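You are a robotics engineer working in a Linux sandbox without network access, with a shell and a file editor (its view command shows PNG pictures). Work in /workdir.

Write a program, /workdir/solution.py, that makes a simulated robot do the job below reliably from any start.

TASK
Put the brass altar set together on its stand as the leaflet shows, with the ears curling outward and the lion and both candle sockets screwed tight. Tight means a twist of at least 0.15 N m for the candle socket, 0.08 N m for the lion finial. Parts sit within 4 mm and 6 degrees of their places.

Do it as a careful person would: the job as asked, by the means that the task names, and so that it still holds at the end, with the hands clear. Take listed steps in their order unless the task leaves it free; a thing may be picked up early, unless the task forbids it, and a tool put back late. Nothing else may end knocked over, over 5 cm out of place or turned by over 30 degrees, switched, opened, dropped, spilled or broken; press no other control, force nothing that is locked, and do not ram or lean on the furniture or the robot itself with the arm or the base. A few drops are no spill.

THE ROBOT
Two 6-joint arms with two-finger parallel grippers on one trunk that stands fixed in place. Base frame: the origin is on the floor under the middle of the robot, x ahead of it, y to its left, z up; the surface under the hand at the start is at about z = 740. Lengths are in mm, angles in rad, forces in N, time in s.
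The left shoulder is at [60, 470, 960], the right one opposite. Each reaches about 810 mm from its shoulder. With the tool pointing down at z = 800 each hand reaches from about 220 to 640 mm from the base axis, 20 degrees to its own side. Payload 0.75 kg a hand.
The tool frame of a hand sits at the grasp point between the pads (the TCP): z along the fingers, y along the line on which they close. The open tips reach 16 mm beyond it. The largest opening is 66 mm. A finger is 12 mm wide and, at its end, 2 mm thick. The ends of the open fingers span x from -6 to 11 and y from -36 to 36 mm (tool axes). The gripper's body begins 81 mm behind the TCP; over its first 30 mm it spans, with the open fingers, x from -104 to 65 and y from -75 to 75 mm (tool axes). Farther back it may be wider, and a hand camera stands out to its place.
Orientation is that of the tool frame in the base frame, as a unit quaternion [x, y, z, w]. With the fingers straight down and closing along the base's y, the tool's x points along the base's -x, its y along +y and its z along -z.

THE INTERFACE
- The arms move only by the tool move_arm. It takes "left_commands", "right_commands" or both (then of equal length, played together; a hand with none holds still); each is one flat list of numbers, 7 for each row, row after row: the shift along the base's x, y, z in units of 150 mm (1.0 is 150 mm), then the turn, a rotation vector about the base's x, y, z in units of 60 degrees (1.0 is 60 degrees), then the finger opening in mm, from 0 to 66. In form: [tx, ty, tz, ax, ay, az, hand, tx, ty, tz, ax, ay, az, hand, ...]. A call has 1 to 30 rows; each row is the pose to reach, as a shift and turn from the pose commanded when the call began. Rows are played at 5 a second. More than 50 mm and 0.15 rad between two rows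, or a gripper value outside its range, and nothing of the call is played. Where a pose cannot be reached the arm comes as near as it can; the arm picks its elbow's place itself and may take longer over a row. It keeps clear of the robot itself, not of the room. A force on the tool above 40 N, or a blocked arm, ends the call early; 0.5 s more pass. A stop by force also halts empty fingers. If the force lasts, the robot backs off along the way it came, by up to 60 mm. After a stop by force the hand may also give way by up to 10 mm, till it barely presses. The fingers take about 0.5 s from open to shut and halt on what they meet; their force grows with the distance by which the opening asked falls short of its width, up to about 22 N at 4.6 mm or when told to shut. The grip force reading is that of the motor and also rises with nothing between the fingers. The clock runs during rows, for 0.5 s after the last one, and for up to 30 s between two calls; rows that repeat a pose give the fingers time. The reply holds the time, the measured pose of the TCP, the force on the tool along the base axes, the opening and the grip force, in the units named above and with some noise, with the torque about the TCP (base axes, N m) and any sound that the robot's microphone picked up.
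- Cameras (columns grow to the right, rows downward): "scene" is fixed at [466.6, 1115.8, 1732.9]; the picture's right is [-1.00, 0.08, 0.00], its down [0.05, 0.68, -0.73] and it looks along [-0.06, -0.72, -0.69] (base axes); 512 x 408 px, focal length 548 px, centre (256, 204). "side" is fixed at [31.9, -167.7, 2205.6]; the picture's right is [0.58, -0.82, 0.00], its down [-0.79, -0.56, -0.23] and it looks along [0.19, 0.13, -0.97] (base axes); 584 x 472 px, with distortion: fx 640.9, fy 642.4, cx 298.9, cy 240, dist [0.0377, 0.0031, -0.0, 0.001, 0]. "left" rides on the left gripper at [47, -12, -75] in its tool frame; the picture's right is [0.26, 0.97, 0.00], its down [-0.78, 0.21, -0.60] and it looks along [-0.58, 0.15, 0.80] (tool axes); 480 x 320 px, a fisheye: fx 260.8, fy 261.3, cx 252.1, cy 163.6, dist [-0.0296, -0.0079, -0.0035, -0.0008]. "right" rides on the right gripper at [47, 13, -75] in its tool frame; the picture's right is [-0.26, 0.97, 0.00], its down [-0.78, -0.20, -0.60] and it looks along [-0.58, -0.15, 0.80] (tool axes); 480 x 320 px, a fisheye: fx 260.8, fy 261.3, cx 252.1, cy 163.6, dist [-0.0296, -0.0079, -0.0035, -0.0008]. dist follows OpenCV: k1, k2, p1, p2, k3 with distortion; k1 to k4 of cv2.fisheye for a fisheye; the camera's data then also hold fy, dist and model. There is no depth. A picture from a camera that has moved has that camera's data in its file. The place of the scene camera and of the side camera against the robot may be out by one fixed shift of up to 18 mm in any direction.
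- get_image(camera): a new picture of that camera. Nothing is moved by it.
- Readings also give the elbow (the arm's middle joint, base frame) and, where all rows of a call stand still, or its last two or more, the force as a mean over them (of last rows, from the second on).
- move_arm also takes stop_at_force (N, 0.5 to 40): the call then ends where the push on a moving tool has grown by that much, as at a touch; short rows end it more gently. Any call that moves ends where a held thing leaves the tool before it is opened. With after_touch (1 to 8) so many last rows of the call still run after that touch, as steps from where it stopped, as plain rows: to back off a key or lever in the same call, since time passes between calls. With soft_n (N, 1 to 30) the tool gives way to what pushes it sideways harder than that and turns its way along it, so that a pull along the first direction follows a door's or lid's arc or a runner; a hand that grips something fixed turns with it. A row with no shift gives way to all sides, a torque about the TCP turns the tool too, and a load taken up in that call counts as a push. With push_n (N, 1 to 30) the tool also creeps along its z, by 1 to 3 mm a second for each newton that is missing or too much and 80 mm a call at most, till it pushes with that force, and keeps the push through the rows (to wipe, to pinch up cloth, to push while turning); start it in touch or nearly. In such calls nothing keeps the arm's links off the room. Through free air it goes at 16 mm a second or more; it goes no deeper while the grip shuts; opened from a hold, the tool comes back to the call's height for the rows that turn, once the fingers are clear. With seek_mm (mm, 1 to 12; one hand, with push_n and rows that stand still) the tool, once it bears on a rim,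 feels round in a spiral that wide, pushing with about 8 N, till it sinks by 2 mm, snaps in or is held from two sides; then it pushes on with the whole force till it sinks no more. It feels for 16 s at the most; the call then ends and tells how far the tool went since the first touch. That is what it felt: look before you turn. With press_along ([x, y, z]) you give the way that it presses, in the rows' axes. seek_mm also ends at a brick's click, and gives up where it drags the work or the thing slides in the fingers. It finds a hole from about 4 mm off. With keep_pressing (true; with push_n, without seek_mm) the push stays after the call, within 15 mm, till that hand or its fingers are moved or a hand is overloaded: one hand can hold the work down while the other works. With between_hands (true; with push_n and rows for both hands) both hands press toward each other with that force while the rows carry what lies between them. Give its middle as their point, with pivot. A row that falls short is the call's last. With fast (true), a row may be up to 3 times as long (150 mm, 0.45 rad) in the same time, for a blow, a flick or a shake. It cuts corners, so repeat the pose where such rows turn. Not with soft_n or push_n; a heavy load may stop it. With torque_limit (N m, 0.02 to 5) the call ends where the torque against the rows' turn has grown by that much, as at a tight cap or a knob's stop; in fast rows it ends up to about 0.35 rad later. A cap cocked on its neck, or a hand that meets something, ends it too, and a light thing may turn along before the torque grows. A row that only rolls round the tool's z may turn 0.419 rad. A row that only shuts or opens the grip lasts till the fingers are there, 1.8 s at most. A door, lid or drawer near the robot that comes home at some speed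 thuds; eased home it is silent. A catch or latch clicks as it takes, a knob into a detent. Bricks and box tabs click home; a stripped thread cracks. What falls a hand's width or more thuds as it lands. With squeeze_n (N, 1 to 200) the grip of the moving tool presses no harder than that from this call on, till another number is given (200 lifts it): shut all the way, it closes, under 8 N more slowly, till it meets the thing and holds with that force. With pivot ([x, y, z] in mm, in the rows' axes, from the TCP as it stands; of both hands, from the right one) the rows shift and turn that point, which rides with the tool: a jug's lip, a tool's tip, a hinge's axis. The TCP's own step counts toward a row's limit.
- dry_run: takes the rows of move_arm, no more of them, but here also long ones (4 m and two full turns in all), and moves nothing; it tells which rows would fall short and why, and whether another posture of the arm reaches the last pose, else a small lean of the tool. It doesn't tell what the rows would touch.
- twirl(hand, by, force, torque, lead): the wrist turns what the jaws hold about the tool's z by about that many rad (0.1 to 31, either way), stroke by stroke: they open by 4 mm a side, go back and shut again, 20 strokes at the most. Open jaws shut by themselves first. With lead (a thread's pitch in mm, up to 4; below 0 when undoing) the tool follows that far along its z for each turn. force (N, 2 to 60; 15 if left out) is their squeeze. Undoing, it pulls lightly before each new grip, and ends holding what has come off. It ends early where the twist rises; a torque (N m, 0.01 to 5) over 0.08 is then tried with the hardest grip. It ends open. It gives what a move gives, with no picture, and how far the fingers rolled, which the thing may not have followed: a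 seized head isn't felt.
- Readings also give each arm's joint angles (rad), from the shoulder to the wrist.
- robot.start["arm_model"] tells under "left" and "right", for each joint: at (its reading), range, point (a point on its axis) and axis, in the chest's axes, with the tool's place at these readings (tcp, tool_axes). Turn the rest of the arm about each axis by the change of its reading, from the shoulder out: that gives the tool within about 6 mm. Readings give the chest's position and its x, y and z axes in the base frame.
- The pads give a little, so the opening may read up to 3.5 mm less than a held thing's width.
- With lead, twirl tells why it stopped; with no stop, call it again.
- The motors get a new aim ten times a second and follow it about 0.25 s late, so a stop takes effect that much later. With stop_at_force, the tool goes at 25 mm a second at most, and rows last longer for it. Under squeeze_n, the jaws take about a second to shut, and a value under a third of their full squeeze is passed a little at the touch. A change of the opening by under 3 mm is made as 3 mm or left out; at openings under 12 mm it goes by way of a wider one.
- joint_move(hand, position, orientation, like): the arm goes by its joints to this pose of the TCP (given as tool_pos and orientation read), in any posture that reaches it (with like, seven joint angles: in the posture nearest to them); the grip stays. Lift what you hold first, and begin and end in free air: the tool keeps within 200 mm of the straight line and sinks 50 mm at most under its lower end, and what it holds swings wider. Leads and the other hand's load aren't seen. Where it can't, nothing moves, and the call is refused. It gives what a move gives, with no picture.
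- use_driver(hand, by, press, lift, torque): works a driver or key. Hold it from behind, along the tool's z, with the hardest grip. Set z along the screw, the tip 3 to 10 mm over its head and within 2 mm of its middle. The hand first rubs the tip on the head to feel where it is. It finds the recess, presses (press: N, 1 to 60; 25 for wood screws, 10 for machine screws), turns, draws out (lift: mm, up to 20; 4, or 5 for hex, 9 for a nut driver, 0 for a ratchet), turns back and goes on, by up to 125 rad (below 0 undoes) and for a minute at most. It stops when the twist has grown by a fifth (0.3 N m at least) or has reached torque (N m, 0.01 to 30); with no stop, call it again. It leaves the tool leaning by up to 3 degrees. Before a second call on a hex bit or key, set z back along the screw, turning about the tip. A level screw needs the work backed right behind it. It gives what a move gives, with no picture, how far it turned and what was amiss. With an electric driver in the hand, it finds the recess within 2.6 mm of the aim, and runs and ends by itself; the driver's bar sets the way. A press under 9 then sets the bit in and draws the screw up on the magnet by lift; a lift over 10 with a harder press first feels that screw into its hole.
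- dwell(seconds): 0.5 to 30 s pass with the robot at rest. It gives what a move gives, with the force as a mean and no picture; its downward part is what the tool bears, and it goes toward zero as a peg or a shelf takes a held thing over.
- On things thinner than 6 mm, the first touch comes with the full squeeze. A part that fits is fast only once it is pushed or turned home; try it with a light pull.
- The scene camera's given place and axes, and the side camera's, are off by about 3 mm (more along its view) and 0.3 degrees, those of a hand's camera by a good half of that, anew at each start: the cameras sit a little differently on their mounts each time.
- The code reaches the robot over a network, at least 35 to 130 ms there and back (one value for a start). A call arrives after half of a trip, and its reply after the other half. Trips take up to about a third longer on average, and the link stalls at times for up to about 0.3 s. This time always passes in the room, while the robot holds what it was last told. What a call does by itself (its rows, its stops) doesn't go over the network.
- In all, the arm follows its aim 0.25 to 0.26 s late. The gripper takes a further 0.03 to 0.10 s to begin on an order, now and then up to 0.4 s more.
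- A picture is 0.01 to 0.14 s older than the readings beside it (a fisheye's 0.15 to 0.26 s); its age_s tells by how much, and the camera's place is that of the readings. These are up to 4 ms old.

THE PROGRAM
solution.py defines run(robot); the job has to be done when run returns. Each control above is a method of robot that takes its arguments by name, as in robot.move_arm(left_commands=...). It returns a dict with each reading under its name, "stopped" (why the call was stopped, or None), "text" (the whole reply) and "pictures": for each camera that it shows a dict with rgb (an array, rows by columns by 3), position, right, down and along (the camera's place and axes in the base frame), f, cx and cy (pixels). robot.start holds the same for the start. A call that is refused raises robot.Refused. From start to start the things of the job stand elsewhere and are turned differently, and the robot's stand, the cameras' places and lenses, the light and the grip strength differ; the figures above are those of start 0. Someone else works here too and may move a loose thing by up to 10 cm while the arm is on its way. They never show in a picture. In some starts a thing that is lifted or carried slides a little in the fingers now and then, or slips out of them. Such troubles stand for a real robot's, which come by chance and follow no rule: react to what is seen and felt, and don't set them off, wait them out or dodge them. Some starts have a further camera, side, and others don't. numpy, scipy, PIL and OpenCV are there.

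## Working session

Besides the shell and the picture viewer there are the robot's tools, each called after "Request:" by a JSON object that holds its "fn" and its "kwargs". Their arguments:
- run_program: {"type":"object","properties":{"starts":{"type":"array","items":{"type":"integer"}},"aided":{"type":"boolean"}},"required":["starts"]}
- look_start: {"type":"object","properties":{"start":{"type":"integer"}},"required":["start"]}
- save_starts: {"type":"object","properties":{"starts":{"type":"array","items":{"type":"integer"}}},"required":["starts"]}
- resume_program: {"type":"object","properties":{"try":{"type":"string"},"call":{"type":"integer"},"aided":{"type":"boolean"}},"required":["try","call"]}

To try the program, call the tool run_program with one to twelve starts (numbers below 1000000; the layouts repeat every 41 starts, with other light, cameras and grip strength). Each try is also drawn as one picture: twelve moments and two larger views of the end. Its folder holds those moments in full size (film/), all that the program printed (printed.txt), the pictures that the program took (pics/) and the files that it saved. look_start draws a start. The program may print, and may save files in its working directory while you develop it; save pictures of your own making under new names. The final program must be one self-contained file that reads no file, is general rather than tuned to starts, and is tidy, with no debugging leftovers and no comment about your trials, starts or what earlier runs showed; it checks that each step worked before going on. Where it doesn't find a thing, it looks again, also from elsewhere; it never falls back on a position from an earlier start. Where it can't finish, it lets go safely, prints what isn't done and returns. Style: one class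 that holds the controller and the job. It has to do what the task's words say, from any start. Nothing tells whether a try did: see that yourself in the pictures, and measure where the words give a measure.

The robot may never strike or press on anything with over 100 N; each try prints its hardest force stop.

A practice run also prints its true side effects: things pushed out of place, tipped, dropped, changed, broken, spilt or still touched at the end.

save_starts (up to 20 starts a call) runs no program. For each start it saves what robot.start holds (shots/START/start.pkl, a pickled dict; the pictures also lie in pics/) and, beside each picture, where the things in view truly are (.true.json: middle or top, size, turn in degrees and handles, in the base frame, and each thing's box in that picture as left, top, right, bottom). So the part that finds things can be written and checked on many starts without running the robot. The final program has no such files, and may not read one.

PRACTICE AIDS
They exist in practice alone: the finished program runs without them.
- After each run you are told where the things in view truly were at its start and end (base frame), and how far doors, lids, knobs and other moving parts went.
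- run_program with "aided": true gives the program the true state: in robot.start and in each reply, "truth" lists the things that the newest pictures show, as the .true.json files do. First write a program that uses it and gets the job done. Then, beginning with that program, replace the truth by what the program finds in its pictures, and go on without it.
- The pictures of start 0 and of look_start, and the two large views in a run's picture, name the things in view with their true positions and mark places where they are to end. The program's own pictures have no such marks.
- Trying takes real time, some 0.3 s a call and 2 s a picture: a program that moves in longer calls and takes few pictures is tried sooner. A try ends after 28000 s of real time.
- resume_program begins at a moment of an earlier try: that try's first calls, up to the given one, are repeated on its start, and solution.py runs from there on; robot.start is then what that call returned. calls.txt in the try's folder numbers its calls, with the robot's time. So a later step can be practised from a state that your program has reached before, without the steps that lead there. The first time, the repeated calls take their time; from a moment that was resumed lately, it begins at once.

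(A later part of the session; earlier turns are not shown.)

View /workdir/v/end_close.png

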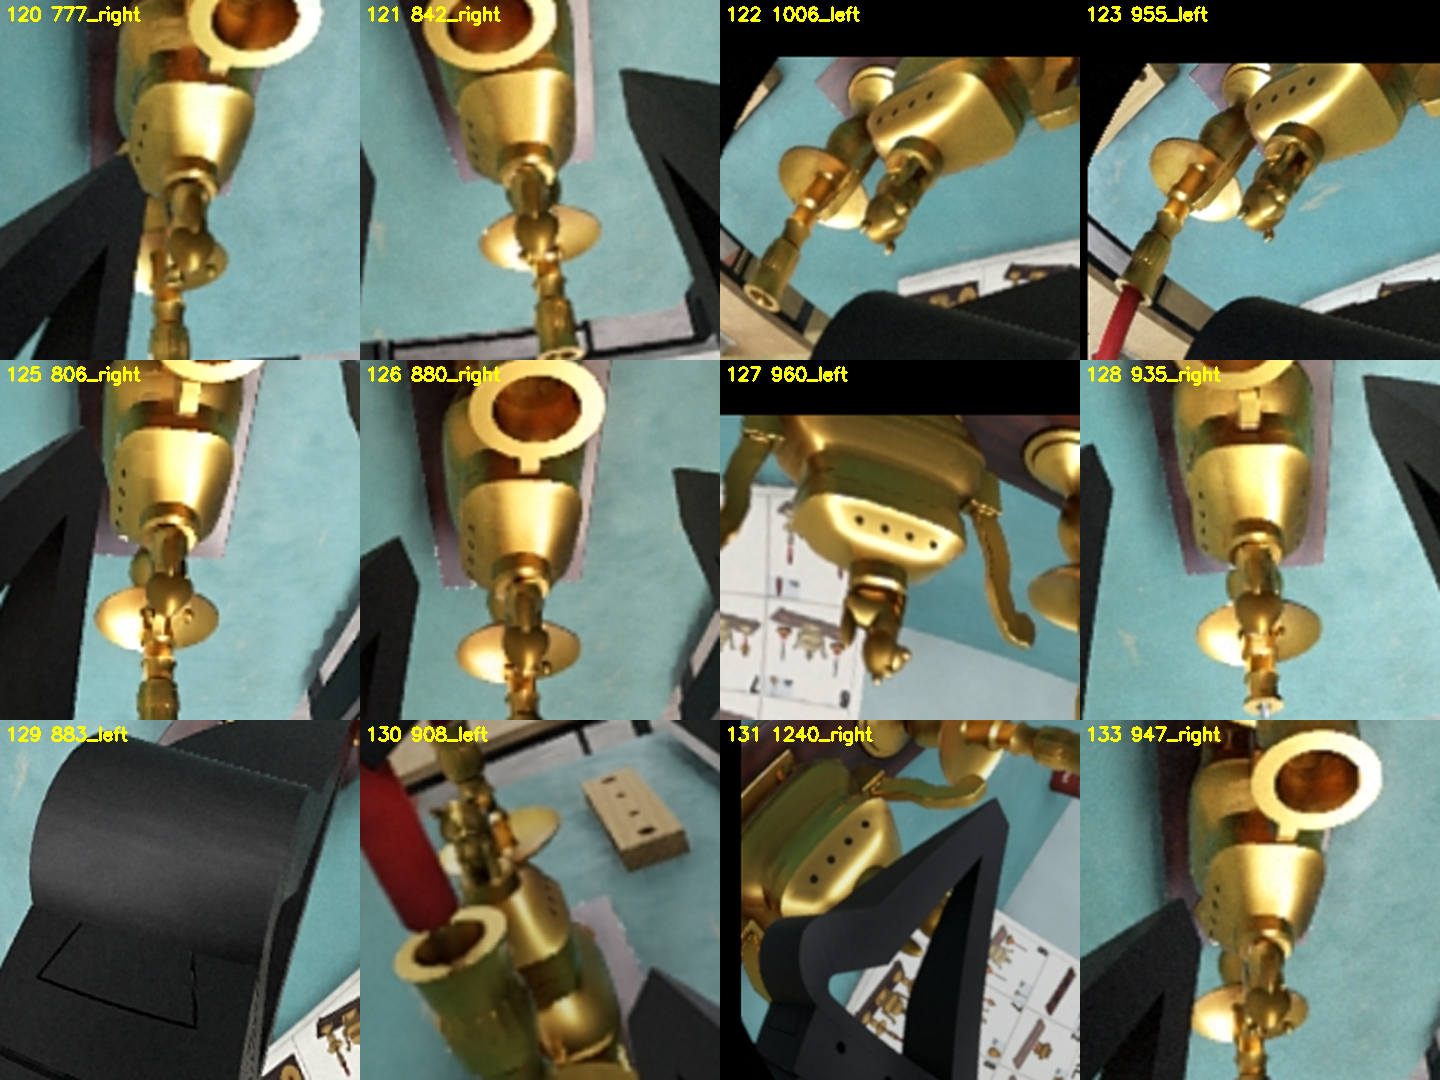

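View /workdir/v/end_film.png

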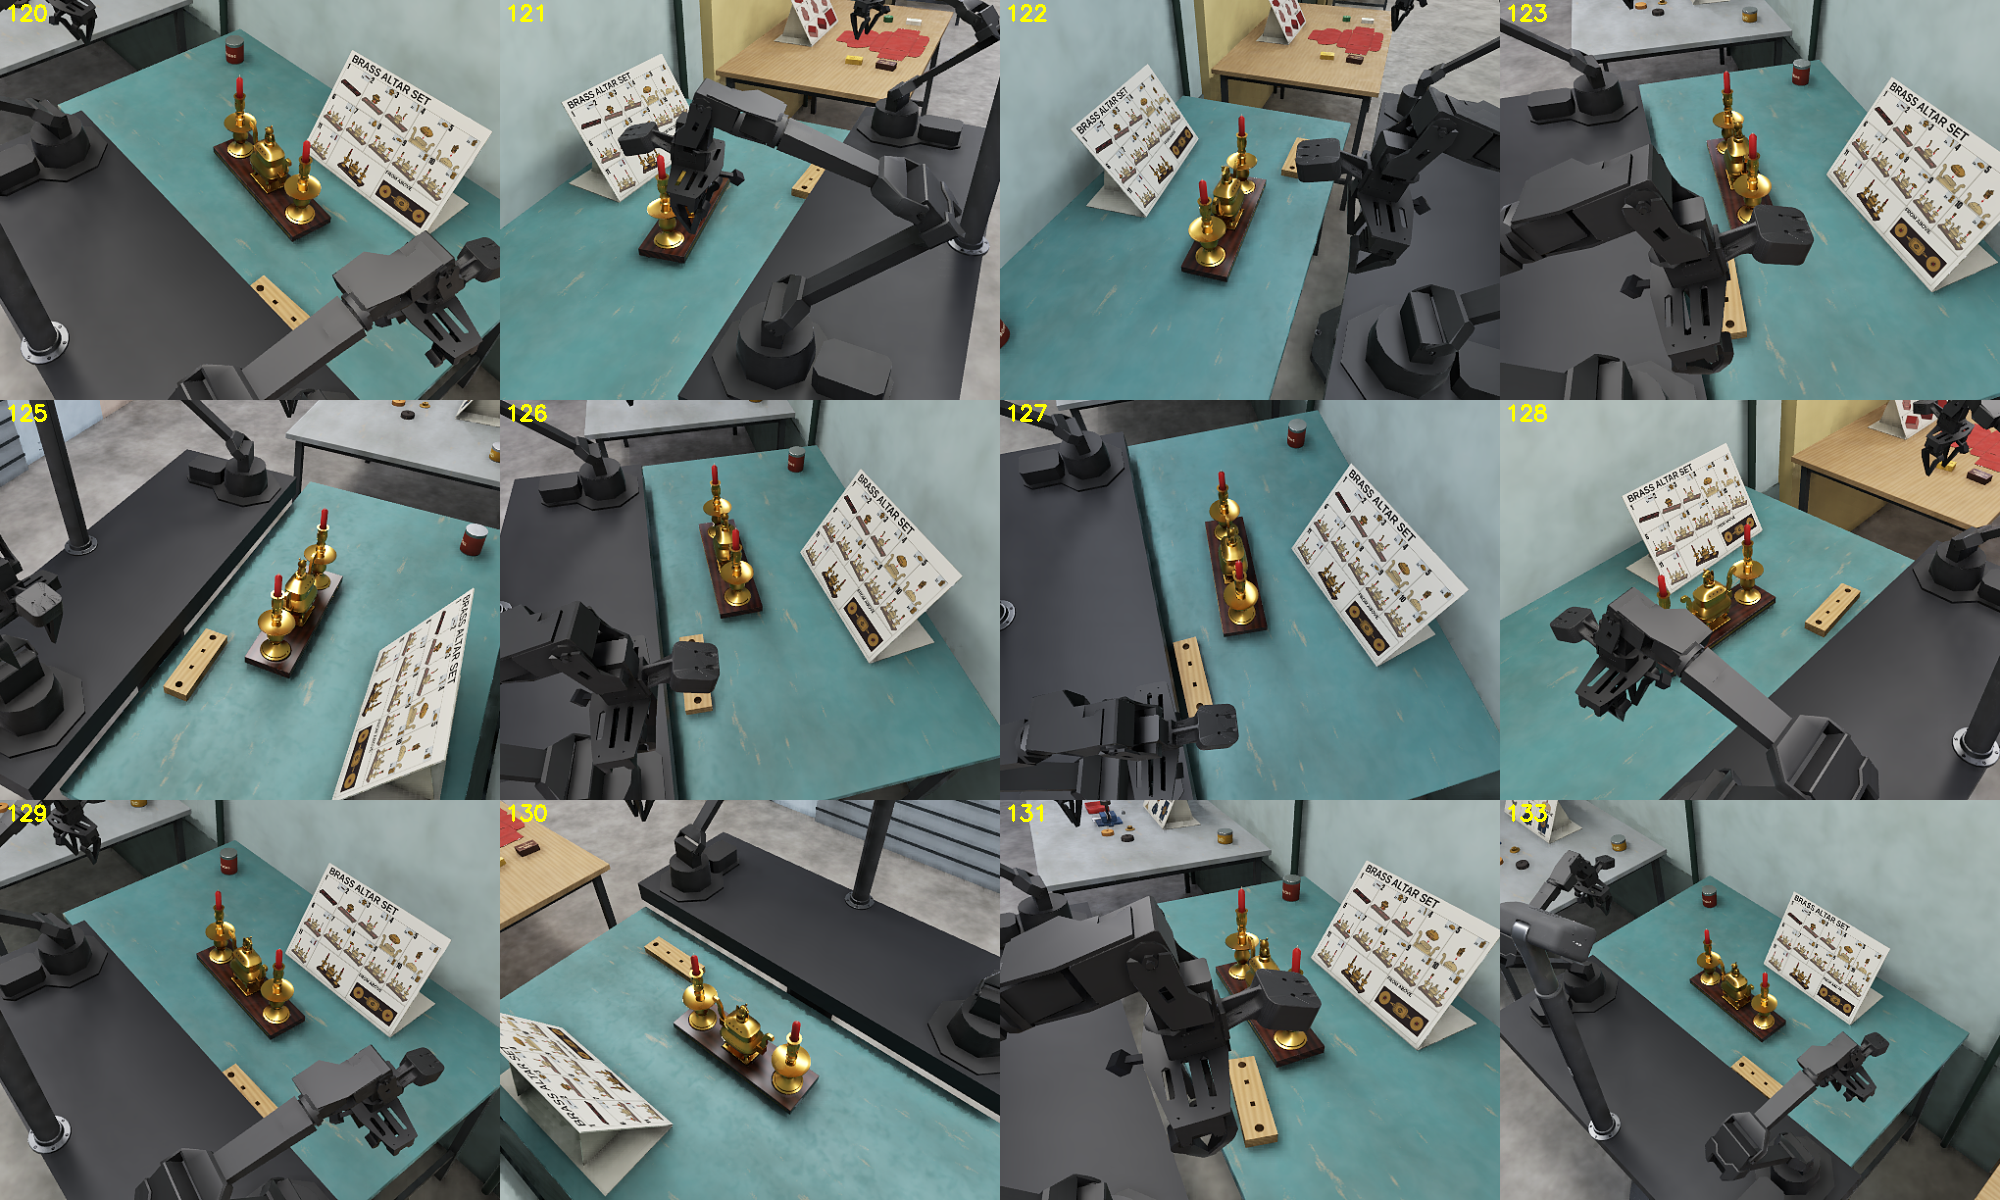

